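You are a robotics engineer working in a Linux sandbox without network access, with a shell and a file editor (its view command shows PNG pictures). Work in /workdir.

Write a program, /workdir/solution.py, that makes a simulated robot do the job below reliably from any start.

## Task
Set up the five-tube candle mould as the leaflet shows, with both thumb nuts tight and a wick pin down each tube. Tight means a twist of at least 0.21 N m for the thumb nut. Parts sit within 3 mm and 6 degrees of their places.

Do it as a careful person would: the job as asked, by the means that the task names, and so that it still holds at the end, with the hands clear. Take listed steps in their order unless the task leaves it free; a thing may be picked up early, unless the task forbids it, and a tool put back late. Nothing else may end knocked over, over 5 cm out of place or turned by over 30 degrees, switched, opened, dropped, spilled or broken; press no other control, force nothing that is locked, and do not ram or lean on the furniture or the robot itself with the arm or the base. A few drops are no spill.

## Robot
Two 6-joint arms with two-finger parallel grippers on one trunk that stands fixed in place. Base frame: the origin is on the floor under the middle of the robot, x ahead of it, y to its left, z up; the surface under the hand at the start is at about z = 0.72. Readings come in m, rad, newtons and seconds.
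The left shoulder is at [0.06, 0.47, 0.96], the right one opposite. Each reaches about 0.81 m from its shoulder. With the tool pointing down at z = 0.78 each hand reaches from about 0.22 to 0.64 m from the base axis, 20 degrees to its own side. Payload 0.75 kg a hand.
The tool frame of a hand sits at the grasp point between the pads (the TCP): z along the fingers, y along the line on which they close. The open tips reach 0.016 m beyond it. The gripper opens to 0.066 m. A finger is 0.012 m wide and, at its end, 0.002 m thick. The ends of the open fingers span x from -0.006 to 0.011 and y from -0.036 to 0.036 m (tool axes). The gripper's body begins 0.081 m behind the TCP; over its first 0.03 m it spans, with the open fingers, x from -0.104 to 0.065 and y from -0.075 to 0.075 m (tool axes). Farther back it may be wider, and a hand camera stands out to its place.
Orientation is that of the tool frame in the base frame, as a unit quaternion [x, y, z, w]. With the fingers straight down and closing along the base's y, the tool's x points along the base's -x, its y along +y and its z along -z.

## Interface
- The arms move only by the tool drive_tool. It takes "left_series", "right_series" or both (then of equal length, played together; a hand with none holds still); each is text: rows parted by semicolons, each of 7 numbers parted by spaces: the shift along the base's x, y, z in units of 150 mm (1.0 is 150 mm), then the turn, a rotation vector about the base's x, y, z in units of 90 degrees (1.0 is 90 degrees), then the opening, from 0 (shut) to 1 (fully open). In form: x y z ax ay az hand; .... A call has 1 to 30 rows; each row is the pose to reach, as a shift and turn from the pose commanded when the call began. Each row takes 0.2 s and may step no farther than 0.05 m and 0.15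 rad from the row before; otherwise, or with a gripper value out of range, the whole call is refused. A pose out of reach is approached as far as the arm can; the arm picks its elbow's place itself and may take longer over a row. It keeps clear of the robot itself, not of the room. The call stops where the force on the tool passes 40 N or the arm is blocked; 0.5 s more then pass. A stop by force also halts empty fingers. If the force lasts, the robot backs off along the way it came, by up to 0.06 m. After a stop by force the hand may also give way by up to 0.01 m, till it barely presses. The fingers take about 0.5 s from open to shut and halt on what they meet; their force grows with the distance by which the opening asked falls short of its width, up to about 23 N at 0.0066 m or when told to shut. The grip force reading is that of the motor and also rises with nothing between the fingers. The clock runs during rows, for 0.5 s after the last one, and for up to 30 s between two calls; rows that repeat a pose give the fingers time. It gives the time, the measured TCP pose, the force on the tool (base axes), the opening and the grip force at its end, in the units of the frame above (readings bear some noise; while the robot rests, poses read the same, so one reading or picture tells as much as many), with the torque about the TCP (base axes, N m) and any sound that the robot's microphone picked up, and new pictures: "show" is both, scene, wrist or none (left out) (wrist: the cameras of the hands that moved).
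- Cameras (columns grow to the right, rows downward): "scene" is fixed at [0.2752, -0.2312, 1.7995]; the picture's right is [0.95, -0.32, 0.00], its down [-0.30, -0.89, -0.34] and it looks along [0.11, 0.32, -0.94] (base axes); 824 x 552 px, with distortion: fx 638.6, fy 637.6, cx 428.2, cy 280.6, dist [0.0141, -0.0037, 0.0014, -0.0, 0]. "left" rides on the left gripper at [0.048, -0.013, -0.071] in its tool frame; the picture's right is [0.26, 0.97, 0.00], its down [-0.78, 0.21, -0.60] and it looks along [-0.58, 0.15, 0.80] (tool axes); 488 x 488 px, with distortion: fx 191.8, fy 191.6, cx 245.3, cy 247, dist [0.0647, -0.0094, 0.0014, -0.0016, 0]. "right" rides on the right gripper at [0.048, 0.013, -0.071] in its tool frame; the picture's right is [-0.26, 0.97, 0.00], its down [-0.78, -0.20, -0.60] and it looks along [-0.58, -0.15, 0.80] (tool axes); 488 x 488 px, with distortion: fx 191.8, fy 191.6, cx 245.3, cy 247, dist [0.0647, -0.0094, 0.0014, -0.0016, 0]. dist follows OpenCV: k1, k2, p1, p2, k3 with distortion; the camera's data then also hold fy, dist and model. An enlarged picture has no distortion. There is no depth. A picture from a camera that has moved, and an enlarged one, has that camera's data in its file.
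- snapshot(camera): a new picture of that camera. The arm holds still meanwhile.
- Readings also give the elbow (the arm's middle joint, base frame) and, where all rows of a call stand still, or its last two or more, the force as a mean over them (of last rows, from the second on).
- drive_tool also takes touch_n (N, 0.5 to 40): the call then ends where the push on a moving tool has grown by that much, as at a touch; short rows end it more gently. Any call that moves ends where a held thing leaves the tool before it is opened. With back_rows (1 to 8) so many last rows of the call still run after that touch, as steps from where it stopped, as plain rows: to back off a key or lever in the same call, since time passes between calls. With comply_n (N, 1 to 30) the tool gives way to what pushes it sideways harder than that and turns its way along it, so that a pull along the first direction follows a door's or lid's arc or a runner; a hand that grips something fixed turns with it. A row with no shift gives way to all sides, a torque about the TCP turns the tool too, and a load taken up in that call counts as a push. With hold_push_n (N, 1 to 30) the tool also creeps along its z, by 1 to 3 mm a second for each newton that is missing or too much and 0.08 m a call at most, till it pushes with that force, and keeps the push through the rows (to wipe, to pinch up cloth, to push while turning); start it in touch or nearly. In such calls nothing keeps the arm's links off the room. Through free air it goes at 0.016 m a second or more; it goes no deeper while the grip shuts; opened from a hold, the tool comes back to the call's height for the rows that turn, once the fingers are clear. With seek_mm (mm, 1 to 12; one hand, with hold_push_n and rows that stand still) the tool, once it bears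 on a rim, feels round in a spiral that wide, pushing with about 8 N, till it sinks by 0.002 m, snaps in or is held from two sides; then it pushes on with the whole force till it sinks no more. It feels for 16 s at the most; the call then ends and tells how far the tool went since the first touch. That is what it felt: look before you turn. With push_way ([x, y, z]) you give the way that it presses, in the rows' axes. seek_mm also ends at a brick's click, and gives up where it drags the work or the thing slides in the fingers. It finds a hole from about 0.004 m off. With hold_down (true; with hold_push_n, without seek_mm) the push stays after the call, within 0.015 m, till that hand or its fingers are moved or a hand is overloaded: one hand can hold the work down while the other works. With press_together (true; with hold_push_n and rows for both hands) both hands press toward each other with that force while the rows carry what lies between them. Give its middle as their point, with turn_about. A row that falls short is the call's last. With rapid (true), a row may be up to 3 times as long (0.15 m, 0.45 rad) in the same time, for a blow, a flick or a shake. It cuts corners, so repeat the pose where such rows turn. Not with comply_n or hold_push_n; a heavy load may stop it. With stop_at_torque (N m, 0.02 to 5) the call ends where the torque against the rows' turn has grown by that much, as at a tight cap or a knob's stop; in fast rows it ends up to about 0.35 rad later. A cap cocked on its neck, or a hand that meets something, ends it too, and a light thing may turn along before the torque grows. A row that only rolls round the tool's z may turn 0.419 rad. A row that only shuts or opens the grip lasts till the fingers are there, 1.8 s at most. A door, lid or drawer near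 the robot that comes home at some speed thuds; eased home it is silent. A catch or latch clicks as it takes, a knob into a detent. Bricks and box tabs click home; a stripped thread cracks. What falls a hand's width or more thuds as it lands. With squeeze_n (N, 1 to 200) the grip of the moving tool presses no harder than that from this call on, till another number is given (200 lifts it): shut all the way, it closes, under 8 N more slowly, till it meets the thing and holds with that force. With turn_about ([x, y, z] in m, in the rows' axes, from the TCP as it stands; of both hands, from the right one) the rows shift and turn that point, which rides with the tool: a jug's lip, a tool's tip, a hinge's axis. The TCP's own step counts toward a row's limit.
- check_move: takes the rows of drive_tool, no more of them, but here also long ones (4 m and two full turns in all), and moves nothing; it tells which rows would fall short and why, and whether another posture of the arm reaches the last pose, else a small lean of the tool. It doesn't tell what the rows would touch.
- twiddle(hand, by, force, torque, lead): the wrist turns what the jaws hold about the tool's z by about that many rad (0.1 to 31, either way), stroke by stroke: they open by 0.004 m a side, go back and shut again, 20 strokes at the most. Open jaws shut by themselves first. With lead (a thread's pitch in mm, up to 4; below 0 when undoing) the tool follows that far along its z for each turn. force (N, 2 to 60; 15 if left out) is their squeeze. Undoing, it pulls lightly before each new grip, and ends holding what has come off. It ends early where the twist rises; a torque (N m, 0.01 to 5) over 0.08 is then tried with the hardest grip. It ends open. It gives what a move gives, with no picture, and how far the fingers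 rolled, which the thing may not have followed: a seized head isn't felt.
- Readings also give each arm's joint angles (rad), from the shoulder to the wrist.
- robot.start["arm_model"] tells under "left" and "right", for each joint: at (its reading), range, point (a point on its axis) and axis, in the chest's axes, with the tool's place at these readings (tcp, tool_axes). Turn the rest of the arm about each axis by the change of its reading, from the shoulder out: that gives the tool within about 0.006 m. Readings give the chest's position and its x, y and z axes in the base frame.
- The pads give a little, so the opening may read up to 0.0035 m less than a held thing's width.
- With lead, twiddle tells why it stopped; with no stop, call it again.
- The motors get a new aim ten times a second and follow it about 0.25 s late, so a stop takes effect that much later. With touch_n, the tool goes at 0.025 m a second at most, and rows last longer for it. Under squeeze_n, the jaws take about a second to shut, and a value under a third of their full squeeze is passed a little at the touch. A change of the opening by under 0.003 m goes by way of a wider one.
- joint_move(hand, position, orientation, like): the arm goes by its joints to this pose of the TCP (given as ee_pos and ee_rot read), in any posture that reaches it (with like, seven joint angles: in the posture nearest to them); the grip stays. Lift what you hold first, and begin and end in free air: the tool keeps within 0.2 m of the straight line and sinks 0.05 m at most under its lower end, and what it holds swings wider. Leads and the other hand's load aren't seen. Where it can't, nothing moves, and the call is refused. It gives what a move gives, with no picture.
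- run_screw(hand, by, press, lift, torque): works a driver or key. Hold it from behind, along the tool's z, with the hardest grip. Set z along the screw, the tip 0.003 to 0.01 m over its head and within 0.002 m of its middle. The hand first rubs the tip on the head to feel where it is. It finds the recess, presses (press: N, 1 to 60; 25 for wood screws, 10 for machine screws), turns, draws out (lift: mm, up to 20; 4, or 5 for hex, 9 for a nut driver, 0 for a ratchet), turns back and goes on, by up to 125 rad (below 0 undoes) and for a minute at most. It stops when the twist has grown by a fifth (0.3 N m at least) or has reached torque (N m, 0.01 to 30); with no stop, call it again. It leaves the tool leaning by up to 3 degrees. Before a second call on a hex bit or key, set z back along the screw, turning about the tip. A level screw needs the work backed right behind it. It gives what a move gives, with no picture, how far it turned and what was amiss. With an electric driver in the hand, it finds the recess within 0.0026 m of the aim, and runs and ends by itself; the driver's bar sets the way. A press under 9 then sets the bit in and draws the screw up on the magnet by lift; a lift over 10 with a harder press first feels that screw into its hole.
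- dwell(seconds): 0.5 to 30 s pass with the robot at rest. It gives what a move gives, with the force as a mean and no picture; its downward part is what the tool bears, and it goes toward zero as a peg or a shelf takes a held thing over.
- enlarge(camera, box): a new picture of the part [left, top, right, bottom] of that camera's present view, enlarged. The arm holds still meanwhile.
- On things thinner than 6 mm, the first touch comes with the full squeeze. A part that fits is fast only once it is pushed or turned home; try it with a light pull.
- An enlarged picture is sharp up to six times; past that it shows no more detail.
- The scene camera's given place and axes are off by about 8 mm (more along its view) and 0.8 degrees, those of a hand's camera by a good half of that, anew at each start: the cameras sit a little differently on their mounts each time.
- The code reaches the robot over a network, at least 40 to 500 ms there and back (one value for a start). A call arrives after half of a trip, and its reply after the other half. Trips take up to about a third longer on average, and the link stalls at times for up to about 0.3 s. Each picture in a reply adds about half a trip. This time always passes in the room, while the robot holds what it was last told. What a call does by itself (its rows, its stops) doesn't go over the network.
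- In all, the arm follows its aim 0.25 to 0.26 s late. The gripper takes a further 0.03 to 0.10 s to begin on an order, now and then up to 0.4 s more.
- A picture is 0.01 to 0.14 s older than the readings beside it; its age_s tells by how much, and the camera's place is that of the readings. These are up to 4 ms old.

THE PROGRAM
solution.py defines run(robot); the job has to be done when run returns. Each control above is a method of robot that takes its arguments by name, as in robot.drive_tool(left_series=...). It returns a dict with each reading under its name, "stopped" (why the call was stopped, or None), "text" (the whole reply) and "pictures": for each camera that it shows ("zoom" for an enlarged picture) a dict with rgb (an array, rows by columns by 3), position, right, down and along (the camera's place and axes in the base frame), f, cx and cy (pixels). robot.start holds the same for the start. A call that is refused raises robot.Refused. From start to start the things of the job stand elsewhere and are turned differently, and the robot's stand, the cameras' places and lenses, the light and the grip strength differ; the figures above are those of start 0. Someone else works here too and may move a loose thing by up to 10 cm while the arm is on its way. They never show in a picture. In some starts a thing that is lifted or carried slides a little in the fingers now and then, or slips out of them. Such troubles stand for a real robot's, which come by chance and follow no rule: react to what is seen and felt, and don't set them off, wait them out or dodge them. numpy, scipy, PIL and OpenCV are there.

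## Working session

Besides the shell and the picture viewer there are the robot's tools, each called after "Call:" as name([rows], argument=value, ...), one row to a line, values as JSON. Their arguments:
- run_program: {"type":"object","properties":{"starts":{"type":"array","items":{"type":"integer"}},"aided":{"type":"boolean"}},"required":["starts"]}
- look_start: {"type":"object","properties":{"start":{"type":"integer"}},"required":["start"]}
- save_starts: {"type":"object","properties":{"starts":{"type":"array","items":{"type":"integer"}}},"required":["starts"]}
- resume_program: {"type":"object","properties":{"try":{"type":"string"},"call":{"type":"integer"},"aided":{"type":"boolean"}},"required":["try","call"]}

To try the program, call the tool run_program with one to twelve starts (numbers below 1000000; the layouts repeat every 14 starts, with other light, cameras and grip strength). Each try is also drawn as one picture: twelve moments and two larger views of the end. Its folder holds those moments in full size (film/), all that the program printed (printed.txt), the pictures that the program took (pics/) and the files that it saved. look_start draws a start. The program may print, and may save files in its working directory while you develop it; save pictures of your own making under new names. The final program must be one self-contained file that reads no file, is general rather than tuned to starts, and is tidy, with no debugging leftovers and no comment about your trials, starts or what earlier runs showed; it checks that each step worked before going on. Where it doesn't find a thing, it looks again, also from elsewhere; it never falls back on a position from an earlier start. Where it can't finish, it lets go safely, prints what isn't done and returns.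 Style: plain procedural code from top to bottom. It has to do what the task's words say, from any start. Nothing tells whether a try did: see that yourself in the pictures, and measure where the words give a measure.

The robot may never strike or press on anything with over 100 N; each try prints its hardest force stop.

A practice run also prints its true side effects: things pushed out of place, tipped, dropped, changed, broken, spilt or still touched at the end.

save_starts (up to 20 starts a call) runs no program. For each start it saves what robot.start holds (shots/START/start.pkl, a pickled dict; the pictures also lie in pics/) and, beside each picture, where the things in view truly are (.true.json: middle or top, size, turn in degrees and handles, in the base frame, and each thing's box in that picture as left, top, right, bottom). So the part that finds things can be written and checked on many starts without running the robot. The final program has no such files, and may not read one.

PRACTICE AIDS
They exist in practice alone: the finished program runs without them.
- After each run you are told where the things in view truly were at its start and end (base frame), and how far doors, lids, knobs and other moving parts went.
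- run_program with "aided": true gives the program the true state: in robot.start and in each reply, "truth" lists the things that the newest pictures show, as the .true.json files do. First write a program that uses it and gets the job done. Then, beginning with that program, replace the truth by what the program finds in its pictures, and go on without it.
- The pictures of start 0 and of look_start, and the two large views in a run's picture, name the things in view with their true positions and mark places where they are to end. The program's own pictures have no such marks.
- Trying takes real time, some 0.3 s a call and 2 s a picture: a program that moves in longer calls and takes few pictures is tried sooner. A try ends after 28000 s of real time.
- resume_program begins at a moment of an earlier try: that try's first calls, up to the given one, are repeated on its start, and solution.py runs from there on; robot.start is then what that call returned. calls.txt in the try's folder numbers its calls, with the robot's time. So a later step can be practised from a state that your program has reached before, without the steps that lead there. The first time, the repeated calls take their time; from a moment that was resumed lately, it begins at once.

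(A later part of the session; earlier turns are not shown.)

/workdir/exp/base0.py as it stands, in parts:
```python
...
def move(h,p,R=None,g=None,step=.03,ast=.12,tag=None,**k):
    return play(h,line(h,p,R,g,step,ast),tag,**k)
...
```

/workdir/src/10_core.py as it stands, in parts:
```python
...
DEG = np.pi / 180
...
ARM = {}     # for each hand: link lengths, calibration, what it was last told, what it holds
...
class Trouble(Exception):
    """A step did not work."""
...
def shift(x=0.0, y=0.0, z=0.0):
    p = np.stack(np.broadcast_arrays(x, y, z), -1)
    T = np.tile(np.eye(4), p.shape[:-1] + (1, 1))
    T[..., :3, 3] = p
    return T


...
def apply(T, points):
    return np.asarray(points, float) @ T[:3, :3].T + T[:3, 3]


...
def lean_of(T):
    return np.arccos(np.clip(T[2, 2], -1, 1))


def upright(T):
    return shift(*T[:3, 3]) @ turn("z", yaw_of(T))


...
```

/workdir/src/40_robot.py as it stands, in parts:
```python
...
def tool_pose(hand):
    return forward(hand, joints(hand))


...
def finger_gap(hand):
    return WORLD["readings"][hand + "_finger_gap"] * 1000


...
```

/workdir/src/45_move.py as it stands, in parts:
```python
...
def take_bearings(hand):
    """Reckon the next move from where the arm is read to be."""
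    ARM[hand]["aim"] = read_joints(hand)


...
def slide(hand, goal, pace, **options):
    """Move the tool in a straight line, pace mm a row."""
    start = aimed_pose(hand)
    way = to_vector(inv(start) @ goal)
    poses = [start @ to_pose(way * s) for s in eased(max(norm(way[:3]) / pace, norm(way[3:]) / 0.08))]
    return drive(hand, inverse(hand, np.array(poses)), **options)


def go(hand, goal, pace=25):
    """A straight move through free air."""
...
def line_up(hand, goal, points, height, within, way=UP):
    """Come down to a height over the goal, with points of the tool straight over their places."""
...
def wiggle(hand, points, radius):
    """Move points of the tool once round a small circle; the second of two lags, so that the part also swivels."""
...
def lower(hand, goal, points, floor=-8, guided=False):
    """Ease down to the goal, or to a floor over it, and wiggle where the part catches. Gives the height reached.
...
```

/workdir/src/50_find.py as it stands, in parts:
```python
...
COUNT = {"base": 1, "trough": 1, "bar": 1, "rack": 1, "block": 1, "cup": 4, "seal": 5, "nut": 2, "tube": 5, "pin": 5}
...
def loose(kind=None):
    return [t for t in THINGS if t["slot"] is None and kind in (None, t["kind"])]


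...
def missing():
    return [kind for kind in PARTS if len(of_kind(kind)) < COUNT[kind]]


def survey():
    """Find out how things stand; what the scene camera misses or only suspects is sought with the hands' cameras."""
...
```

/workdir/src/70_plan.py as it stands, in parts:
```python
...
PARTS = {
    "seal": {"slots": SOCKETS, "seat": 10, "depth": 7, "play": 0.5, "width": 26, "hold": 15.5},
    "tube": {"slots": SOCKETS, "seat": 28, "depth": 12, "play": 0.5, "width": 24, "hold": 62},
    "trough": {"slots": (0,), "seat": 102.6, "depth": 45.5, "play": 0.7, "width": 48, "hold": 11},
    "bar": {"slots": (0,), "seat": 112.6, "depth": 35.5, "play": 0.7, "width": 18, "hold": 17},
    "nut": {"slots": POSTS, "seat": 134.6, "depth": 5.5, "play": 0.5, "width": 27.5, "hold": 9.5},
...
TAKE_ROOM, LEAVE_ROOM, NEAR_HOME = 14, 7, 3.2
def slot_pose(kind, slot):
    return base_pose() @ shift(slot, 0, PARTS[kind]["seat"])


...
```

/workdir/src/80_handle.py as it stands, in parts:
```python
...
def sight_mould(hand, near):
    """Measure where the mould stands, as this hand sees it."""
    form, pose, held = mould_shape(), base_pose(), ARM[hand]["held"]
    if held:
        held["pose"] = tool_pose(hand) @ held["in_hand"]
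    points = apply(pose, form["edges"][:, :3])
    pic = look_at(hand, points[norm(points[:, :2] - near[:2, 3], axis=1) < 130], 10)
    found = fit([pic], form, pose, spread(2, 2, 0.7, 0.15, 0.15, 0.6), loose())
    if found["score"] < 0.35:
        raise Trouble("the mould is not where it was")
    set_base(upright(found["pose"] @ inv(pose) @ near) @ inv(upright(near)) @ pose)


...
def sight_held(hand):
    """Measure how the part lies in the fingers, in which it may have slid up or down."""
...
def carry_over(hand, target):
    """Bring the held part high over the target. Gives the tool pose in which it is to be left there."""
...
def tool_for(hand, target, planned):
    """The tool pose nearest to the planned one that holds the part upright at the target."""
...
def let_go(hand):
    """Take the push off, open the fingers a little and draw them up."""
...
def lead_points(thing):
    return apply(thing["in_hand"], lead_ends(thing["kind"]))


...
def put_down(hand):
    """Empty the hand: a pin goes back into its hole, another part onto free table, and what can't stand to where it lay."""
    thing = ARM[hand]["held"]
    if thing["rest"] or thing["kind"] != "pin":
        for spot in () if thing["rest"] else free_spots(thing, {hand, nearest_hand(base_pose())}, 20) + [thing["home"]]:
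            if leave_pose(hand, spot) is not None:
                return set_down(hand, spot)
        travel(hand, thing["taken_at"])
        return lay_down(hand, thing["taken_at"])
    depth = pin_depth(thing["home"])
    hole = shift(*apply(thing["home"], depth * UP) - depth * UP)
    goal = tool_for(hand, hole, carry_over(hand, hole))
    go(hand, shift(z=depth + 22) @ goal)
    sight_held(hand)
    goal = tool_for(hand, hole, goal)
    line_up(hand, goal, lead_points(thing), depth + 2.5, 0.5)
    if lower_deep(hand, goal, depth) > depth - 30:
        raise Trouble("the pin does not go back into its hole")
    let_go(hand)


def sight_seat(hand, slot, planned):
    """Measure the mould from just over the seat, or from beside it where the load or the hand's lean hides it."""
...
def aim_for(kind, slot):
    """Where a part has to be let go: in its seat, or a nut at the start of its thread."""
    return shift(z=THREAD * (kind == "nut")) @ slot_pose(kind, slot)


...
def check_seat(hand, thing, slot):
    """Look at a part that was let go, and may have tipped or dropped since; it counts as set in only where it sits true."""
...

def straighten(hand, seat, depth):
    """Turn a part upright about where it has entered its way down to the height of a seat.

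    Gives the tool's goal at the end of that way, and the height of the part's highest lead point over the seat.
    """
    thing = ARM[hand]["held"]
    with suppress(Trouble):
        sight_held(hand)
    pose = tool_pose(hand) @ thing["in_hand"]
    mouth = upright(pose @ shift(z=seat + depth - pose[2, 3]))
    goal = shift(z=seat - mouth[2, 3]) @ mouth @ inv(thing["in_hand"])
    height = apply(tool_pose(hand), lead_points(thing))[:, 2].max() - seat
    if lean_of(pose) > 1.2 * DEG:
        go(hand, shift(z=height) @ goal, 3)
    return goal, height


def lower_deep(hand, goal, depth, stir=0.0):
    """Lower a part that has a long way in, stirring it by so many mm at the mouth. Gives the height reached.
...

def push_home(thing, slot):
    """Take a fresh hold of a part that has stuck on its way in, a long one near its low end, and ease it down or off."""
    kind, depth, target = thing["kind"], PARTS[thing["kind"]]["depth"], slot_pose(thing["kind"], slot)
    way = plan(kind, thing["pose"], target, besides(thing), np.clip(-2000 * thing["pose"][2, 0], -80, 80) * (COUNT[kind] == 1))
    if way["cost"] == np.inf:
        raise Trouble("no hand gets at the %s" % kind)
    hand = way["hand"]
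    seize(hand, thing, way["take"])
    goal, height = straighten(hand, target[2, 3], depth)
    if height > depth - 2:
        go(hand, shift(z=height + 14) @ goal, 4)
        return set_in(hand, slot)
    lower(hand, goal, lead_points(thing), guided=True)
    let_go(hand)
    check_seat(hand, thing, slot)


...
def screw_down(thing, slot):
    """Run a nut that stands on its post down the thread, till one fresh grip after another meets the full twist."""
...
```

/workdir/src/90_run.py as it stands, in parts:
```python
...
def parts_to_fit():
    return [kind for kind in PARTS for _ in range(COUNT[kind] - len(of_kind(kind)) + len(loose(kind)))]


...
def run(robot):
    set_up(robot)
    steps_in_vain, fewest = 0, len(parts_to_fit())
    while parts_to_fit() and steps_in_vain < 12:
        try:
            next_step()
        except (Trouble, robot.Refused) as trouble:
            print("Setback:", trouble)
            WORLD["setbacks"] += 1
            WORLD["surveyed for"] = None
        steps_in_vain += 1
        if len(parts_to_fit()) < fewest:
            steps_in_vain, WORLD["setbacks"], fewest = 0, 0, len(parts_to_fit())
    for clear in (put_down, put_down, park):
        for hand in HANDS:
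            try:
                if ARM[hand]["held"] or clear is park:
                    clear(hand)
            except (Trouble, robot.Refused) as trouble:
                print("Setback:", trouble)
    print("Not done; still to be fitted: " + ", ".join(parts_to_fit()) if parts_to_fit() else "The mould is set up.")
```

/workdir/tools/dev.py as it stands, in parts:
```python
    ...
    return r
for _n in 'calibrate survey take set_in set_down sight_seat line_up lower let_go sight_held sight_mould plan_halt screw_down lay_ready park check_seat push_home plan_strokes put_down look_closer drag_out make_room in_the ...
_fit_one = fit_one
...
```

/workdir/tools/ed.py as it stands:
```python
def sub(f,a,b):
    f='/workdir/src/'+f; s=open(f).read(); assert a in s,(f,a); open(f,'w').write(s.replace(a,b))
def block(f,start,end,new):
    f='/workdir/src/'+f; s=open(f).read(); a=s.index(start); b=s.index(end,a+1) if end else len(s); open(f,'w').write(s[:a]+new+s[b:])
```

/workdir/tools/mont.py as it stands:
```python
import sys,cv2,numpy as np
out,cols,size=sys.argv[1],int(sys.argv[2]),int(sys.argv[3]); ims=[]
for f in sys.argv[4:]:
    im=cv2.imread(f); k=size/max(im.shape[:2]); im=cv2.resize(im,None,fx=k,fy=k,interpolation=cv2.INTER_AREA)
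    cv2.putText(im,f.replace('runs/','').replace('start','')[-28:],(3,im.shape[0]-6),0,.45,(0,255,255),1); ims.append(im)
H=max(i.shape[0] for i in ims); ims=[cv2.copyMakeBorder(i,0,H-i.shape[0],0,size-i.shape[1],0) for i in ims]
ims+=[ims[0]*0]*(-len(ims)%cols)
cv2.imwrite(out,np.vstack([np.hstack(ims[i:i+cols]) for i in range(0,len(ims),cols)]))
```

```bash
cd /workdir; cat tools/t_bar.py; cat tools/off.py; ls runs/028_start106 | grep -v '^f' | head -70 | tr '\n' ' '; grep -n "locate" runs/028_start106/log.txt | head -3
```

```text
exec(open('/workdir/tools/off.py').read())
import re
rng=np.random.default_rng(int(sys.argv[1])); kind=sys.argv[2]; rest=int(sys.argv[3]); tot=[]
for d in sorted(glob.glob('/workdir/runs/021_*'))+glob.glob('/workdir/runs/023_start64')+glob.glob('/workdir/runs/018_start37'):
    m=re.search(r'^ *(\d+) .*STEP '+kind,open(d+'/log.txt').read(),re.M)
    if not m: continue
    n=int(m.group(1)); st=pickle.load(open(d+'/state%04d.pkl'%n,'rb'))
    ARM.update(st['ARM']); THINGS[:]=st['THINGS']; WORLD.update(st['WORLD']); WORLD['setbacks']=1
    for t in THINGS: t.setdefault('rest',0)
    fs=[x for x in sorted(glob.glob(d+'/o*.pkl')) if int(x[-8:-4])<=n]
    if not fs: continue
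    WORLD['overview']=pickle.load(open(fs[-1],'rb'))[0]
    th=loose(kind)[0]; P=th['pose']; out=[]
    for dx in (-50,0,50):
        th['rest']=rest; th['pose']=shift(P[0,3]+dx,P[1,3],WORLD['table'])@turn('z',yaw_of(P)+rng.normal()*.08+np.pi*rng.integers(2))@RESTS[kind][rest][0]
        t0=time.time(); w=plan_pass(th,fallen_grasps(th)); tot.append(w['cost']<np.inf)
        out.append('%4.0f:%5.1f %s'%(P[0,3]+dx,w['cost'],('%s x%4.0f'%(w['giver'][0],w['given'][0,3])) if w['cost']<np.inf else 'g=%d'%len(fallen_grasps(th))))
    print(d[-2:],int(d[-2:])%14,'y %4.0f'%P[1,3],' | '.join(out),'%.0fs'%(time.time()-t0),flush=True)
print(np.mean(tot))
import os
os.environ['OMP_NUM_THREADS']=os.environ['OPENBLAS_NUM_THREADS']='1'
import glob,pickle,time,sys,json
exec(compile(''.join(open(f).read() for f in sorted(glob.glob('/workdir/src/*.py'))),'solution.py','exec'))
np.set_printoptions(precision=2,suppress=True,linewidth=200)
def tile(ims,cols):
    ims=list(ims); ims+=[ims[0]*0]*(-len(ims)%cols)
    return np.vstack([np.hstack(ims[i:i+cols]) for i in range(0,len(ims),cols)])
def draw(pic,items,others=(),z=1,col=(0,255,255),im=None):
    if im is None: im=cv2.resize(pic['rgb'][...,::-1],None,fx=z,fy=z,interpolation=cv2.INTER_CUBIC)
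    for sh,T in items:
        e=visible_edges(pic,sh,T,others)
        for u in project(pic,apply(T,e[:,:3])): cv2.circle(im,tuple(np.round(((u+.5)*z-.5)*16).astype(int)),12,col,-1,cv2.LINE_AA,4)
    return im
def records(r):
    f=open('/workdir/runs/'+r+'/fits.pkl','rb'); i=0
    while 1:
        try: d=pickle.load(f)
        except Exception: break
        i+=1; d['id']=i; yield d
def load_fit(r,n):
    for d in records(r):
        if d['id']==n: return d
def crop(pic,pts,size=380,m=12):
    u=project(pic,pts); c=(u.min(0)+u.max(0))/2; h=np.ptp(u,axis=0).max()/2+m; s=size/(2*h)
    M=np.array([[s,0,-(c[0]-h)*s],[0,s,-(c[1]-h)*s]])
    return dict({k:v for k,v in pic.items() if k!='smooth'},rgb=cv2.warpAffine(pic['rgb'],M,(size,size),flags=cv2.INTER_CUBIC),f=pic['f']*s,centre=(pic['centre']-(c-h))*s)
calls.txt log.txt o0060.jpg o0239.jpg o0292.jpg o0308.jpg o0353.jpg o0369.jpg o0432.jpg o0448.jpg o0499.jpg o0515.jpg o0567.jpg o0583.jpg o0652.jpg o0666.jpg o0682.jpg o0742.jpg o0756.jpg o0772.jpg o0788.jpg o0804.jpg o0820.jpg o0836.jpg o0852.jpg o0868.jpg o0884.jpg o0900.jpg o0916.jpg printed.txt solution.py 450: 294  545.3   >locate bar@[ 216. -220.  740.]
551: 338  645.3   >locate bar@[ 216. -218.  742.]
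600: 355  671.5   >locate bar@[ 216. -218.  741.]
```

```bash
cd /workdir; cat > /tmp/e.py <<'E'
exec(open('/workdir/tools/ed.py').read())
f='80_handle.py'
s=open('/workdir/src/'+f).read()
a=s.index('def straighten('); b=s.index('def push_home(')
new='''def straight_down(hand, seat, depth):
    """The tool's goal for a part that has entered its way: upright under where it enters, at the height of its seat."""
    in_hand = ARM[hand]["held"]["in_hand"]
    pose = tool_pose(hand) @ in_hand
    mouth = upright(pose @ shift(z=seat + depth - pose[2, 3]))
    return shift(z=seat - mouth[2, 3]) @ mouth @ inv(in_hand)


def straighten(hand, seat, depth):
    """Look at a part that has entered its way and turn it upright. Gives the goal, and how high its highest lead point is."""
    thing = ARM[hand]["held"]
    with suppress(Trouble):
        sight_held(hand)
    goal = straight_down(hand, seat, depth)
    height = apply(tool_pose(hand), lead_points(thing))[:, 2].max() - seat
    if lean_of(tool_pose(hand) @ thing["in_hand"]) > 1.2 * DEG:
        go(hand, shift(z=height) @ goal, 3)
    return goal, height


def enter(hand, goal, depth, stir, by):
    """Ease a part so many mm into its way, stirring it at the mouth. Gives the height reached."""
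    points = lead_points(ARM[hand]["held"])
    if stir:
        lower(hand, goal, points, depth - 2)
        wiggle(hand, points, stir)
    return lower(hand, goal, points, depth - by)


def lower_on_posts(hand, goal, depth, stir):
    """Lower the trough or the bar over the posts. Gives the height reached.

    It first goes in a little and is looked at, as it tips in the fingers where one end only has entered.
    """
    thing = ARM[hand]["held"]
    seat = (goal @ thing["in_hand"])[2, 3]
    enter(hand, goal, depth, stir, 7)
    goal, height = straighten(hand, seat, depth)
    return lower(hand, goal, lead_points(thing), guided=True) if height < depth - 3 else height


def lower_pin(hand, goal, depth, stir=0.0):
    """Lower a pin into its hole, with fresh tries where its tip lands short of the end. Gives the height reached.

    Held far above the hole it is apt to jam there, so once its tip is in it goes most of the way in one move.
    A pin that jams all the same pushes its head out from between the pads.
    """
    thing = ARM[hand]["held"]
    seat = (goal @ thing["in_hand"])[2, 3]
    height = enter(hand, goal, depth, stir, 5)
    if height > depth - 5:
        return height
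    goal = straight_down(hand, seat, depth)
    take_bearings(hand)
    thing["jammed"] = bool(slide(hand, shift(z=28) @ goal, 16)) or finger_gap(hand) < PARTS["pin"]["width"] - 5
    if thing["jammed"]:
        return height
    for tries_left in (2, 1, 0):
        height = lower(hand, goal, lead_points(thing), guided=True)
        if height < NEAR_HOME or not tries_left:
            return height
        go(hand, shift(z=height + 20) @ goal, 8)
        goal, height = straighten(hand, seat, depth)


def set_in(hand, slot):
    """Put the held part into its seat in the mould; once it is well in, or has jammed, it is not pulled out again.

    A tube gets a single try, since it may have tipped its seal.
    """
    thing = ARM[hand]["held"]
    kind, depth = thing["kind"], PARTS[thing["kind"]]["depth"]
    planned = carry_over(hand, slot_pose(kind, slot))
    for stir in (0,) if kind == "tube" else (0, 1.5, 2.5):
        sight_seat(hand, slot, planned)
        sight_held(hand)
        goal = tool_for(hand, aim_for(kind, slot), planned)
        line_up(hand, goal, lead_points(thing), depth + 2.5, PARTS[kind]["play"])
        if kind == "pin":
            height = lower_pin(hand, goal, depth, stir)
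        elif COUNT[kind] == 1:
            height = lower_on_posts(hand, goal, depth, stir)
        else:
            height = lower(hand, goal, lead_points(thing))
        if thing.get("jammed") or height < (depth - 3 if COUNT[kind] == 1 else max(depth - 46, NEAR_HOME)):
            let_go(hand)
            return screw_down(thing, slot) if kind == "nut" else check_seat(hand, thing, slot)
        go(hand, shift(z=depth + 14 - height) @ tool_pose(hand), 8)
    raise Trouble("the %s does not go in" % kind)


'''
open('/workdir/src/'+f,'w').write(s[:a]+new+s[b:])
sub(f,'''    if lower_deep(hand, goal, depth) > depth - 30:''','''    if lower_pin(hand, goal, depth) > depth - 30 and not thing.get("jammed"):''')
sub('90_run.py','''        if held:
            put_down(hand)
''','''        if held:
            put_down(hand)
            if missing():
                survey()
''')
sub('90_run.py','''    while parts_to_fit() and steps_in_vain < 12:''','''    while parts_to_fit() and steps_in_vain < 12 and not any(thing.get("jammed") for thing in loose()):''')
E
python3 /tmp/e.py; sed -i 's/lower_deep straighten/lower_on_posts lower_pin straighten/' tools/dev.py; grep -n lower_deep src/*; sed -n 445,470p runs/028_start106/log.txt | cut -c1-200; sed -n 470,500p runs/028_start106/log.txt | grep -v "fit f" | cut -c1-200; find runs -name 'state*.pkl' | wc -l
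```

```text
 294  545.3       fit f132 score 0.00 n 26 d [ 0.  0.  0.  0. -0.  0.]
 294  545.3       fit f133 score 0.08 n 90 d [-0.  -0.1 -0.  -0.   0.  -0. ]
 294  545.3       fit f134 score 0.05 n 107 d [ 0.3  0.3 -0.  -0.  -0.   0. ]
 294  545.3     STOCK gone new bar@[ 216. -220.  740.]/178 missing []
 294  545.3 >stand_up bar@[ 216. -220.  740.]
 294  545.3   >locate bar@[ 216. -220.  740.]
 294  545.3     >park left
 295  553.0       . dr r [ 257.  -258.3  988.3] e [-1.7 -1.1 -2. ] [-0.2  0.3  0. ] F [-5. -4. -2.] Mz 0.04 g 66.0 f 0 
 296  553.0       fit f135 score 0.73 n 154 d [ 0.7 -0.5 -1.1  0.2 -1.   0.2]
 296  553.0       fit f136 score 0.66 n 148 d [ 4.6  2.5 12.5  0.5  3.1  0.3]
 296  553.0       fit f137 score 0.54 n 157 d [ 6.5  2.5  4.7  0.7  2.2 -1.7]
 296  553.0       fit f138 score 0.50 n 146 d [ 4.1  5.6  9.3  0.2 13.2  0.4]
 296  553.0       fit f139 score 0.55 n 144 d [ 0.8  5.5  8.3 -0.5  8.3  2.3]
 296  553.0       fit f140 score 0.41 n 154 d [ 2.8  5.6  3.  -0.1 -0.6 -1.7]
 296  553.0     >park left
 297  556.2       . dr r [ 135.  -247.3  991.5] e [0.6 0.8 1.2] [ 0.1 -0.2 -0.1] F [3. 4. 2.] Mz 0.0 g 66.0 f 0 
 298  556.2       fit f141 score 0.34 n 193 d [-0.1  0.4 -0.2  0.1 -0.5 -0.1]
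 298  556.2       fit f142 score 0.33 n 188 d [ 0.2 -0.   7.9 -0.1 -5.1 -0.1]
 298  556.2       fit f143 score 0.24 n 193 d [ 0.1  0.2 -1.2  0.1 -0.2 -0. ]
 298  556.2       fit f144 score 0.12 n 199 d [-0.5 -0.1 -0.5  0.3  1.1  0.1]
 298  556.2       fit f145 score 0.08 n 194 d [ 0.7 -0.1 -0.   0.  -0.4 -0.1]
 298  556.2       fit f146 score 0.18 n 185 d [ 0.6 -2.1  5.1 -1.3  1.6 -0.1]
 298  556.2 PRINT Setback: the bar is not where it was
 298  556.2 >survey
 298  556.2   >park left
 298  556.2   >park right
 298  556.2   >park right
 299  558.9       . dr r [  60.6 -201.   999. ] e [ 0.6 -1.  -1. ] [-0.1  0.2  0. ] F [ 1. -6. -2.] Mz -0.01 g 66.0 f 0 
 308  558.9   >find_mould {}
 308  558.9   STOCK gone new missing ['bar']
 308  558.9   SET ba0.74/447 se0.75/114 se0.76/114 se0.77/114 se0.77/114 se0.78/114
 308  558.9   >look_closer [ 225.36 -138.82  731.32] 177.00
 308  558.9     >park left
 309  576.8       . dr r [ 206.3 -174.   990.7] e [-1.2  0.6  0.4] [ 0.1 -0.4  0.1] F [-4. -6. -1.] Mz 0.01 g 66.0 f 0 
 310  576.8     STOCK gone new bar@[ 216. -218.  742.]/179 missing []
 310  576.8 >lay_ready
 310  576.8   >plan_halt bar@[ 216. -218.  742.] [450.4   0.2 832.8]/0 (tube@[456. -80. 748.] tube@[453. -40. 748.] tube@[450.   0. 748.] tube@[448.  40. 748.] tube@[445.  80. 748.] trough@[450.   0. 
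 310  576.8   <plan_halt {cost=inf}
 310  576.8 STEP tube
 310  576.8 >take right tube@[363. -39. 719.] [365.8 -38.3 791.5]/4
 310  576.8   >park left
1006
```

```bash
cd /workdir; cat src/40_robot.py; sed -n 1,167p src/30_fit.py
```

```text
# ---------------------------------------------------------------- readings and pictures

def call(control, **arguments):
    reply = getattr(WORLD["robot"], control)(**arguments)
    WORLD["readings"].update(reply)
    return reply


def camera_pose(data):
    T = shift(*np.array(data["position"]) * 1000)
    T[:3, :3] = Rotation.from_matrix(np.c_[data["right"], data["down"], data["along"]]).as_matrix()
    return T


def read_joints(hand):
    """The motors' angles, sharpened by the finer reading of the tool's position."""
    readings = WORLD["readings"]
    q = np.delete(readings[hand + "_joint angles"], 2)
    T = shift(*np.array(readings[hand + "_ee_pos"]) * 1000)
    T[:3, :3] = Rotation.from_quat(readings[hand + "_ee_rot"]).as_matrix()
    weight = np.array([20, 20, 20, 1500, 1500, 1500])
    J = jacobian(hand, q) * weight[:, None]
    return q + np.linalg.solve(J.T @ J + 2500 ** 2 * np.eye(6), J.T @ (to_vector(inv(forward(hand, q)) @ T) * weight))


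def joints(hand):
    """The calibrated joint angles."""
    return read_joints(hand) + ARM[hand]["offset"]


def tool_pose(hand):
    return forward(hand, joints(hand))


def hand_camera(hand, read):
    arm = ARM[hand]
    return forward(hand, read + arm["offset"]) @ arm["mount"] @ arm["remount"]


def finger_gap(hand):
    return WORLD["readings"][hand + "_finger_gap"] * 1000


def set_up(robot):
    start = robot.start
    THINGS.clear()
    WORLD.clear()
    WORLD.update(robot=robot, readings=dict(start), table=720.0, scene=camera_pose(start["pictures"]["scene"]),
                 lost=[], setbacks=0, random=np.random.default_rng(0))
    chest = np.round(start["chest position"], 3) * 1000
    for hand in HANDS:
        model = start["arm_model"][hand]
        shoulder, elbow, wrist, tcp = (np.array(p) * 1000 + chest for p in
                                       (model["point"][1], model["point"][3], model["point"][5], model["tcp"]))
        upper = elbow - shoulder
        outward = turn("z", SIDE[hand] * model["at"][0])[:3, 0]
        arm = ARM[hand] = {"shoulder": shoulder, "upper": norm(upper), "fore": norm(wrist - elbow),
                           "hand": norm(tcp - wrist), "crook": np.arctan2(upper @ outward, upper[2]) - model["at"][1],
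                           "offset": np.zeros(6), "remount": np.eye(4), "slack": np.zeros(6),
                           "gap": FULL_GAP, "held": None, "parked": False}
        arm["aim"] = read_joints(hand)
        arm["mount"] = inv(forward(hand, arm["aim"])) @ camera_pose(start["pictures"][hand])


def limb(a, b, radius):
    corners = radius * np.array([(x, y, z) for x in (-1, 1) for y in (-1, 1) for z in (-1, 1)])
    return hull(np.vstack([a + corners, b + corners]))


def robot_screens(camera):
    """The parts of the robot that may hide something from a camera, as pose, solids and margin."""
    screens = []
    for hand in HANDS:
        elbow, wrist, tool = links(hand, joints(hand))
        solids = [hull(piece) for piece in hand_pieces(finger_gap(hand))]
        if camera == hand:
            screens.append((tool, solids[:4], 1.2))
        else:
            limbs = [limb(elbow[:3, 3], wrist[:3, 3], 32), limb(ARM[hand]["shoulder"], elbow[:3, 3], 36)]
            screens += [(tool, solids, 4), (np.eye(4), limbs, 4)]
    return screens


def enlarged(camera, box):
    data = call("enlarge", camera=camera, box=[int(round(v)) for v in box])["pictures"]["zoom"]
    pic = {"rgb": data["rgb"], "f": data["f"], "centre": np.array([data["cx"], data["cy"]]) - 0.5,
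           "pose": WORLD["scene"], "screens": robot_screens(camera)}
    if camera in HANDS:
        arm = ARM[camera]
        pic["read"] = inverse(camera, camera_pose(data) @ inv(arm["mount"]))
        pic["tool"] = forward(camera, pic["read"] + arm["offset"])
        pic["pose"] = hand_camera(camera, pic["read"])
    return pic


def lens_pixels(camera, points):
    """Where points lie in a camera's plain picture, and that picture's size."""
    lens = WORLD["robot"].start["pictures"][camera]
    pose = WORLD["scene"] if camera == "scene" else hand_camera(camera, read_joints(camera))
    Q = apply(inv(pose), points)
    xy = np.clip(Q[:, :2] / np.maximum(Q[:, 2:], 1.0), -1.4, 1.4)
    k1, k2 = lens.get("dist", (0, 0))[:2]
    r2 = (xy ** 2).sum(1, keepdims=True)
    return xy * (1 + k1 * r2 + k2 * r2 ** 2) * lens["f"] + [lens["cx"], lens["cy"]], np.array(lens["rgb"].shape[1::-1])


def look_at(camera, points, margin):
    """A picture enlarged as far as it still shows the points with margin mm round them."""
    around = margin * np.vstack([np.eye(3), -np.eye(3)])
    pixels, size = lens_pixels(camera, (np.reshape(points, (-1, 1, 3)) + around).reshape(-1, 3))
    pixels = np.clip(pixels, 0, size)
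    half = size / 2 * np.clip((np.ptp(pixels, axis=0) / size).max(), 1 / 6, 1.0 if camera == "scene" else 0.72)
    middle = np.clip((pixels.min(0) + pixels.max(0)) / 2, half, size - half)
    return enlarged(camera, np.r_[middle - half, middle + half])


def points_of(kind, T):
    return apply(T, outline(SHAPES[kind], np.array([0.0, 500.0, 0.0]))[:, :3])


def mosaic(camera, points, across):
    """One sharp picture of the points, joined from enlarged tiles that are brought to one exposure."""
    pixels, size = lens_pixels(camera, points)
    plain = call("snapshot", camera=camera)["pictures"][camera]["rgb"]
    span, tiles = size / across * 1.1, []
    for cell in np.unique(pixels * across // size, axis=0):
        if ((cell >= 0) & (cell < across)).all():
            corner = cell / (across - 1) * (size - span)
            left, top, right, bottom = np.r_[corner, corner + span].astype(int)
            tile = enlarged(camera, (left, top, right, bottom))
            gain = np.median(plain[top:bottom, left:right]) / max(np.median(tile["rgb"]), 1)
            tiles.append(dict(tile, rgb=cv2.convertScaleAbs(tile["rgb"], alpha=gain)))
    return joined(tiles)


def joined(tiles):
    f = np.mean([t["f"] for t in tiles])
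    low = np.min([-t["centre"] * f / t["f"] for t in tiles], 0)
    high = np.max([(t["rgb"].shape[1::-1] - t["centre"]) * f / t["f"] for t in tiles], 0)
    size = tuple(int(v) for v in high - low)
    rgb = np.zeros(size[::-1] + (3,), np.uint8)
    for t in tiles:
        M = np.c_[np.eye(2) * f / t["f"], -t["centre"] * f / t["f"] - low]
        covered = cv2.warpAffine(np.ones(t["rgb"].shape[:2], np.uint8), M, size, flags=cv2.INTER_NEAREST) > 0
        rgb[covered] = cv2.warpAffine(t["rgb"], M, size, flags=cv2.INTER_CUBIC, borderMode=cv2.BORDER_REPLICATE)[covered]
    return dict(tiles[-1], rgb=rgb, f=f, centre=-low)


# ---------------------------------------------------------------- fitting shapes to pictures
# A picture is a dict with rgb, f, centre, pose (of the camera) and screens (what of the robot is in view).

def project(pic, points):
    Q = apply(inv(pic["pose"]), points)
    return Q[..., :2] / np.maximum(Q[..., 2:], 1.0) * pic["f"] + pic["centre"]


def onto_plane(pic, pixels, z):
    pixels = np.asarray(pixels, float)
    rays = np.concatenate([(pixels - pic["centre"]) / pic["f"], np.ones_like(pixels[..., :1])], -1) @ pic["pose"][:3, :3].T
    eye = pic["pose"][:3, 3]
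    return eye + rays * (z - eye[2]) / np.minimum(rays[..., 2:], -1e-3)


def in_frame(pic, pixels, margin=3):
    return ((pixels > margin) & (pixels < np.array(pic["rgb"].shape[1::-1]) - 1 - margin)).all(-1)


def outline(form, eye):
    edges = [form["edges"]]
    for x, y, z0, z1, r, n in form["walls"]:
        d = eye[:2] - [x, y]
        for a in np.arctan2(d[1], d[0]) + np.array([1, -1]) * np.arccos(min(1, r / norm(d))):
            u, v = x + r * np.cos(a), y + r * np.sin(a)
            edges.append(segment((u, v, z0), (u, v, z1), n))
    return np.vstack(edges)


def hidden(points, eye, solids, margin):
    """Which points have a solid, grown by margin, between them and the eye."""
    out = np.zeros(len(points), bool)
    for planes in solids:
        a = points @ planes[:, :3].T + planes[:, 3] - margin
        b = planes[:, :3] @ eye + planes[:, 3] - margin
        t = a / np.where(a == b, 1e-9, a - b)
        out |= np.where(a > b, t, 0).max(1, initial=0) < np.where(a < b, t, 1).min(1, initial=1)
    return out


def through_bore(form, eye):
    """What the eye sees of the far end of a hollow shape."""
    edges, top, radius = form.get("bore", (np.zeros((0, 6)), 1, 0))
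    return edges[norm(edges[:, :2] + (eye[:2] - edges[:, :2]) * top / max(eye[2], 1), axis=1) < radius]


def visible_edges(pic, form, T, others=()):
    eye = pic["pose"][:3, 3]
    local_eye = apply(inv(T), eye)
    edges = outline(form, local_eye)
    edges = np.vstack([edges[~hidden(edges[:, :3], local_eye, form["solids"], -0.15)], through_bore(form, local_eye)])
    edges = edges[in_frame(pic, project(pic, apply(T, edges[:, :3])))]
    for pose, solids, margin in pic["screens"] + [(t["pose"], SHAPES[t["kind"]]["solids"], 0.6) for t in others]:
        edges = edges[~hidden(apply(inv(pose) @ T, edges[:, :3]), apply(inv(pose), eye), solids, margin)]
    if lean_of(T) > 1 and form["solids"]:  # seen edge-on, a ring's many points would outvote the rest
        cell = 2.5 * pic["f"] / norm(local_eye)
        edges = edges[np.unique(project(pic, apply(T, edges[:, :3])) // cell, axis=0, return_index=True)[1]]
    return edges


def edge_pixels(pic, edges, T):
    """Where the edge points fall in the picture, and the edges' normals there."""
    at = project(pic, apply(T, edges[:, :3]))
    along = project(pic, apply(T, edges[:, :3] + 0.01 * edges[:, 3:])) - at
    along /= norm(along, axis=1, keepdims=True) + 1e-12
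    return at, np.c_[along[:, 1], -along[:, 0]]


def edge_jacobian(pic, edges, T, normals):
    """Motion of the edge points along the given picture directions for a change of the pose."""
    M = inv(pic["pose"]) @ T
    Q = apply(M, edges[:, :3])
    normals = np.broadcast_to(normals, (len(Q), 2))
    g = (np.c_[normals, -(normals * Q[:, :2]).sum(1) / Q[:, 2]] * pic["f"] / Q[:, 2:]) @ M[:3, :3]
    return np.c_[g, np.cross(edges[:, :3], g)]


def edge_candidates(pic, at, normals, reach):
    """Offsets and strengths (0 to 1) of the colour steps along each normal."""
    if "smooth" not in pic:
        pic["smooth"] = cv2.GaussianBlur(pic["rgb"].astype("f4"), (0, 0), 0.6)
    s = np.arange(-reach - 1, reach + 1.01, 0.5)
    line = at[:, None] + s[None, :, None] * normals[:, None]
    aside = np.c_[-normals[:, 1], normals[:, 0]][:, None]
    colour = sum(cv2.remap(pic["smooth"], (line + k * aside).astype("f4"), None, cv2.INTER_LINEAR,
                           borderMode=cv2.BORDER_REPLICATE) for k in (-1.5, 0, 1.5)) / 3
    slope = norm(colour[:, 2:] - colour[:, :-2], axis=2)
    before, here, after = slope[:, :-2], slope[:, 1:-1], slope[:, 2:]
    peak = (here > before) & (here >= after) & (here > 4)
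    offset = s[2:-2] + np.where(peak, 0.25 * (before - after) / np.minimum(before - 2 * here + after, -1e-6), 0)
    return offset, np.where(peak, here / (here + 12), 0)


def refine(pics, form, T, prior, cov, others=(), widths=(3, 2, 1.3, 0.9)):
    """Pull a pose onto the nearest edges. Gives the pose, its score (0 to 1) and what the pictures tell of it."""
    seen = [(pic, visible_edges(pic, form, T, others)) for pic in pics]
    seen = [(pic, edges) for pic, edges in seen if len(edges)]
    count = sum(len(edges) for _, edges in seen)
    if count < 12:
        return {"pose": T, "score": 0.0, "count": count, "info": np.zeros((6, 6))}
    stiffness = inv(cov)
    pic, edges = seen[0]
    shape_doubt = 0.13 * pic["f"] / np.median(norm(apply(inv(pic["pose"]) @ T, edges[:, :3]), axis=1))
    for width in np.hypot(widths, shape_doubt):
        rows = []
        for pic, edges in seen:
            at, normals = edge_pixels(pic, edges, T)
            rows.append(edge_candidates(pic, at, normals, np.ceil(2.5 * width)) + (edge_jacobian(pic, edges, T, normals),))
        offset, strength, J = (np.vstack(column) for column in zip(*rows))
        x, away = np.zeros(6), to_vector(inv(prior) @ T)
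        for _ in range(5):
            match = strength * np.exp(-0.5 * ((offset - (J @ x)[:, None]) / width) ** 2)
            best = (np.arange(count), match.argmax(1))
            weighted = J.T * match[best] / (2 * width) ** 2
            x = np.linalg.solve(weighted @ J + stiffness, weighted @ offset[best] - stiffness @ away)
        T = T @ to_pose(x)
    return {"pose": T, "score": match[best].mean(), "count": count, "info": weighted @ J}


def edge_directions(rgb, blur):
    """For each pixel the doubled angle of its edge as a vector, short where the edge is faint."""
    smooth = cv2.GaussianBlur(rgb.astype("f4"), (0, 0), 0.8)
    gx, gy = cv2.Sobel(smooth, -1, 1, 0) / 8, cv2.Sobel(smooth, -1, 0, 1) / 8
    field = np.dstack([(gx * gx - gy * gy).sum(2), 2 * (gx * gy).sum(2)])
    return cv2.GaussianBlur(field / (norm(field, axis=2, keepdims=True) + 50), (0, 0), blur)


def fit(pics, form, prior, cov, others=(), draws=24):
    """Search the poses that cov allows about the prior in the first picture, and refine the best in all."""
    pic = pics[0]
    edges = visible_edges(pic, form, prior, others)
    expected = len(edges)
    if expected < 12:
        return refine(pics, form, prior, prior, cov, others)
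    edges = edges[::1 + expected // 200]
    slide = np.array([edge_jacobian(pic, edges, prior, axis).mean(0) for axis in np.eye(2)])
    slide_cov = slide @ cov @ slide.T
    gain = cov @ slide.T @ inv(slide_cov)
    reach = np.clip(3.5 * np.sqrt(np.diag(slide_cov)) // 3, 1, 30)
    grid = 3 * np.stack(np.meshgrid(*(np.arange(-r, r + 1) for r in reach)), -1).reshape(-1, 2)
    grid = grid[((grid @ inv(slide_cov + np.eye(2))) * grid).sum(1) < 14]
    at = edge_pixels(pic, edges, prior)[0]
    low = np.maximum(at.min(0) - 3 * reach - 30, 0).astype(int)
    high = (at.max(0) + 3 * reach + 30).astype(int)
    field = edge_directions(pic["rgb"][low[1]:high[1], low[0]:high[0]], 1.8)
    random, root, guesses = np.random.default_rng(0), np.linalg.cholesky(cov), []
    for i in range(draws):
        x = root @ random.normal(size=6) * min(i / 6, 1.2)
        T = prior @ to_pose(x - gain @ slide @ x)
        at, n = edge_pixels(pic, edges, T)
        found = cv2.remap(field, (grid[:, None] + at - low).astype("f4"), None, cv2.INTER_NEAREST)
        votes = found[..., 0] @ (n[:, 0] ** 2 - n[:, 1] ** 2) + found[..., 1] @ (2 * n[:, 0] * n[:, 1])
        guesses.append((votes.max(), T, at + grid[votes.argmax()]))
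    starts = [prior]
    for _, T, target in sorted(guesses, key=lambda g: -g[0])[:max(2, draws // 4)]:
        for _ in range(3):
            J = np.vstack([edge_jacobian(pic, edges, T, axis) for axis in np.eye(2)]) / 8
            miss = (target - project(pic, apply(T, edges[:, :3]))).T.ravel() / 8
            T = T @ to_pose(np.linalg.solve(J.T @ J + inv(cov), J.T @ miss - inv(cov) @ to_vector(inv(prior) @ T)))
        starts.append(T)
    results = [refine([pic], form, T, prior, cov, others, (4, 2.5, 1.5, 1.1)) for T in starts]
    for r in results:
        away = to_vector(inv(prior) @ r["pose"])
        r["merit"] = r["score"] * min(1, r["count"] / expected + 0.1) - 0.002 * away @ inv(cov) @ away
    return refine(pics, form, max(results, key=lambda r: r["merit"])["pose"], prior, cov, others)
```

```bash
cd /workdir; grep -A22 ">locate" runs/028_start106/log.txt | grep -E "locate|\. dr|fit f|PRINT" | awk '/fit f/{ if(p) next; p=1; print; next} {p=0; print}' | cut -c1-110 | head -60; python3 tools/mont.py /tmp/m.jpg 2 600 runs/028_start106/f135.jpg runs/028_start106/f141.jpg; find runs -name 'state*.pkl' | cut -d/ -f2 | sort | uniq -c | tr '\n' ' '
```

```text
 294  545.3   >locate bar@[ 216. -220.  740.]
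 295  553.0       . dr r [ 257.  -258.3  988.3] e [-1.7 -1.1 -2. ] [-0.2  0.3  0. ] F [-5. -4. -2.] Mz 0.04 g 
 296  553.0       fit f135 score 0.73 n 154 d [ 0.7 -0.5 -1.1  0.2 -1.   0.2]
 297  556.2       . dr r [ 135.  -247.3  991.5] e [0.6 0.8 1.2] [ 0.1 -0.2 -0.1] F [3. 4. 2.] Mz 0.0 g 66.0 f 
 298  556.2       fit f141 score 0.34 n 193 d [-0.1  0.4 -0.2  0.1 -0.5 -0.1]
 298  556.2 PRINT Setback: the bar is not where it was
 299  558.9       . dr r [  60.6 -201.   999. ] e [ 0.6 -1.  -1. ] [-0.1  0.2  0. ] F [ 1. -6. -2.] Mz -0.01 g
 338  645.3   >locate bar@[ 216. -218.  742.]
 339  647.3       . dr r [455.1 -76.7 912.4] e [-0.1  0.1  0.3] [-0.   0.   0.1] F [ 1. -0. -5.] Mz 0.09 g 31.
 340  650.5       . dr r [ 259.9 -254.5  992.6] e [1.4 2.  2.3] [ 0.  -0.1  0.1] F [6. 4. 2.] Mz 0.09 g 65.9 f
 341  650.5       fit f179 score 0.72 n 170 d [-0.7 -0.1 -0.7  0.9  1.9 -0. ]
 342  653.6       . dr r [ 134.7 -247.7  990.4] e [ 0.4 -0.9  0. ] [-0.4  0.1 -0.3] F [4. 5. 1.] Mz 0.08 g 65.
 343  653.6       fit f186 score 0.32 n 197 d [ 0.   0.3  0.4  0.1 -1.2 -0. ]
 343  653.6 PRINT Setback: the bar is not where it was
 355  671.5   >locate bar@[ 216. -218.  741.]
 356  678.1       . dr r [ 260.7 -256.4  990.6] e [2.3 0.1 0.3] [-0.  -0.2  0.1] F [4. 6. 1.] Mz -0.07 g 65.9 
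 357  678.1       fit f209 score 0.72 n 170 d [-1.2  0.   0.   1.   2.2 -0. ]
 358  681.2       . dr r [ 132.9 -245.   991.5] e [-1.3  1.7  1.2] [-0.3  0.3 -0.3] F [3. 6. 1.] Mz 0.08 g 65.
 359  681.2       fit f215 score 0.32 n 188 d [ 0.1  0.3  0.1  0.  -1.  -0.1]
 359  681.2 PRINT Setback: the bar is not where it was
 360  683.8       . dr r [  60.8 -201.9  997.1] e [ 0.8 -1.9 -2.9] [-0.1 -0.1  0.1] F [ 1. -6. -2.] Mz -0.09 g
 416  764.2   >locate bar@[ 216. -218.  741.]
 417  766.1         . dr l [445.1  77.6 910.6] e [ 0.2 -0.2 -0.7] [-0.  -0.   0.1] F [-0.  1. -5.] Mz -0.1 g 3
 418  770.5         . dr l [  60.3  198.3 1003.7] e [ 0.3 -1.7  3.7] [-0.3  0.1  0.2] F [ 2. -6.  1.] Mz -0.06
 419  773.2       . dr r [ 259.3 -255.7  990. ] e [ 1.2  1.2 -0.3] [-0.3  0.4 -0.4] F [-6. -4. -3.] Mz -0.06 g
 420  773.2       fit f251 score 0.72 n 161 d [-0.5  0.4 -0.4  0.8  1.6  0.1]
 421  776.2       . dr r [ 134.8 -247.6  990.3] e [ 0.9 -0.4  0. ] [0.2 0.  0.1] F [4. 5. 1.] Mz 0.03 g 65.9 f
 422  776.2       fit f258 score 0.32 n 197 d [ 0.4  0.5 -0.2  0.1 -1.3 -0.1]
 422  776.2 PRINT Setback: the bar is not where it was
 434  793.8   >locate bar@[ 216. -219.  741.]
 435  799.8       . dr r [ 258.8 -256.3  991.6] e [0.7 1.1 1.3] [ 0.3 -0.2 -0.1] F [4. 6. 1.] Mz 0.0 g 65.9 f 
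 436  799.8       fit f279 score 0.71 n 160 d [ 0.6  0.2 -0.3  0.7  1.   0.1]
 437  802.9       . dr r [ 134.5 -247.8  989.9] e [ 0.5  0.2 -0.4] [-0.2  0.2 -0.3] F [4. 4. 1.] Mz -0.01 g 65
 438  802.9       fit f286 score 0.32 n 187 d [ 0.2  0.2  0.2  0.1 -1.3 -0. ]
 438  802.9 PRINT Setback: the bar is not where it was
 483  869.5   >locate bar@[ 216. -218.  742.]
 484  871.5         . dr l [448.6   1.5 913.8] e [-0.   0.1  0. ] [-0.1 -0.1 -0. ] F [ 0. -0. -5.] Mz 0.05 g 3
 485  875.9         . dr l [  60.3  197.8 1003.1] e [ 0.3 -2.2  3.1] [-0.7  0.   0.2] F [ 0. -7.  1.] Mz 0.05 
 486  878.6       . dr r [ 258.8 -254.7  988.5] e [ 0.4  1.8 -1.8] [ 0.1  0.3 -0.4] F [-5. -4. -2.] Mz 0.02 g 
 487  878.6       fit f323 score 0.71 n 163 d [-1.3 -0.1  0.1  1.1  2.7 -0. ]
 488  882.0       . dr r [ 136.6 -245.   993.1] e [2.3 1.7 2.8] [ 0.2 -0.  -0.1] F [3. 6. 1.] Mz -0.08 g 65.9 
 489  882.0       fit f329 score 0.35 n 197 d [ 0.6  0.5  0.1  0.2 -1.7  0. ]
 489  882.0 PRINT Setback: the bar is not where it was
 501  901.8   >locate bar@[ 229. -226.  715.]
 502  908.4       . dr r [ 136.6 -251.8  990.9] e [1.3 0.7 0.6] [ 0.   0.  -0.6] F [3. 5. 0.] Mz 0.08 g 65.9 f
 503  908.4       fit f351 score 0.26 n 203 d [ 0.3  2.9 -7.6  2.3  4.   9.4]
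 504  911.5       . dr r [ 259.  -263.7  990.3] e [-0.2 -1.7 -0. ] [-0.   0.   0.6] F [-5. -3. -2.] Mz -0.04 g
 505  911.5       fit f356 score 0.35 n 138 d [ 4.4 17.6  4.5  0.5 -1.1  5.3]
 505  911.5 PRINT Setback: the bar is not where it was
 506  915.0       . dr r [  60.2 -198.3  999. ] e [ 0.2  1.7 -1. ] [ 0.3  0.1 -0.6] F [1. 6. 2.] Mz -0.02 g 65
 551  981.9   >locate bar@[ 216. -218.  742.]
 552  983.9         . dr l [452.7 -38.3 913.6] e [ 0.1 -0.1 -0.1] [ 0.  -0.   0.1] F [-0.  1. -4.] Mz 0.0 g 30
 553  988.7         . dr l [  60.5  199.4 1004.5] e [ 0.5 -0.6  4.5] [-0.6  0.3  0.1] F [ 2. -8.  2.] Mz -0.11
 554  991.3       . dr r [ 259.8 -255.7  987.3] e [ 1.6  1.  -3. ] [-0.3  0.3  0. ] F [-6. -3. -3.] Mz -0.11 g
 555  991.3       fit f390 score 0.71 n 159 d [-0.1  0.1 -0.   0.5  1.  -0. ]
 556  994.4       . dr r [ 134.5 -246.6  992.6] e [0.5 0.5 2.3] [ 0.1  0.1 -0.3] F [3. 5. 1.] Mz 0.04 g 65.9 f
 557  994.4       fit f397 score 0.32 n 193 d [-0.1  0.4  0.2  0.1 -0.9  0. ]
 557  994.4 PRINT Setback: the bar is not where it was
 569 1012.3   >locate bar@[ 216. -219.  741.]
 570 1019.5       . dr r [ 258.4 -254.8  990.6] e [0.1 2.3 0.3] [ 0.2 -0.3 -0.2] F [4. 5. 2.] Mz 0.09 g 65.9 f
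      2 006_start1       2 006_start2       2 006_start24       2 006_start9       1 009_start1       2 009_start13       5 009_start24       1 009_start9       7 011_start24      13 011_start4       7 011_start7       3 011_start9       9 013_start24      14 013_start4      13 013_start7      13 013_start9       1 015_start7       3 016_start7       2 017_start28      12 017_start29      15 017_start30      21 017_start31      17 017_start32      13 017_start34       5 017_start35       6 017_start36       7 017_start37       9 017_start38       4 017_start40       7 017_start41      25 018_start28      19 018_start29      36 018_start30      21 018_start31      20 018_start32      21 018_start33      21 018_start34      20 018_start35      20 018_start36      21 018_start37      21 018_start38      20 018_start39      21 021_start52      13 021_start53      22 021_start54      25 021_start55      25 021_start56      19 021_start57      24 021_start58      19 021_start59      21 021_start60      24 021_start61      25 021_start62      19 021_start63      20 023_start64      30 023_start65      20 023_start66      19 023_start67      21 023_start68      21 023_start69      27 023_start70      15 023_start71      23 023_start72      16 023_start73      21 023_start74      33 023_start75 
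```

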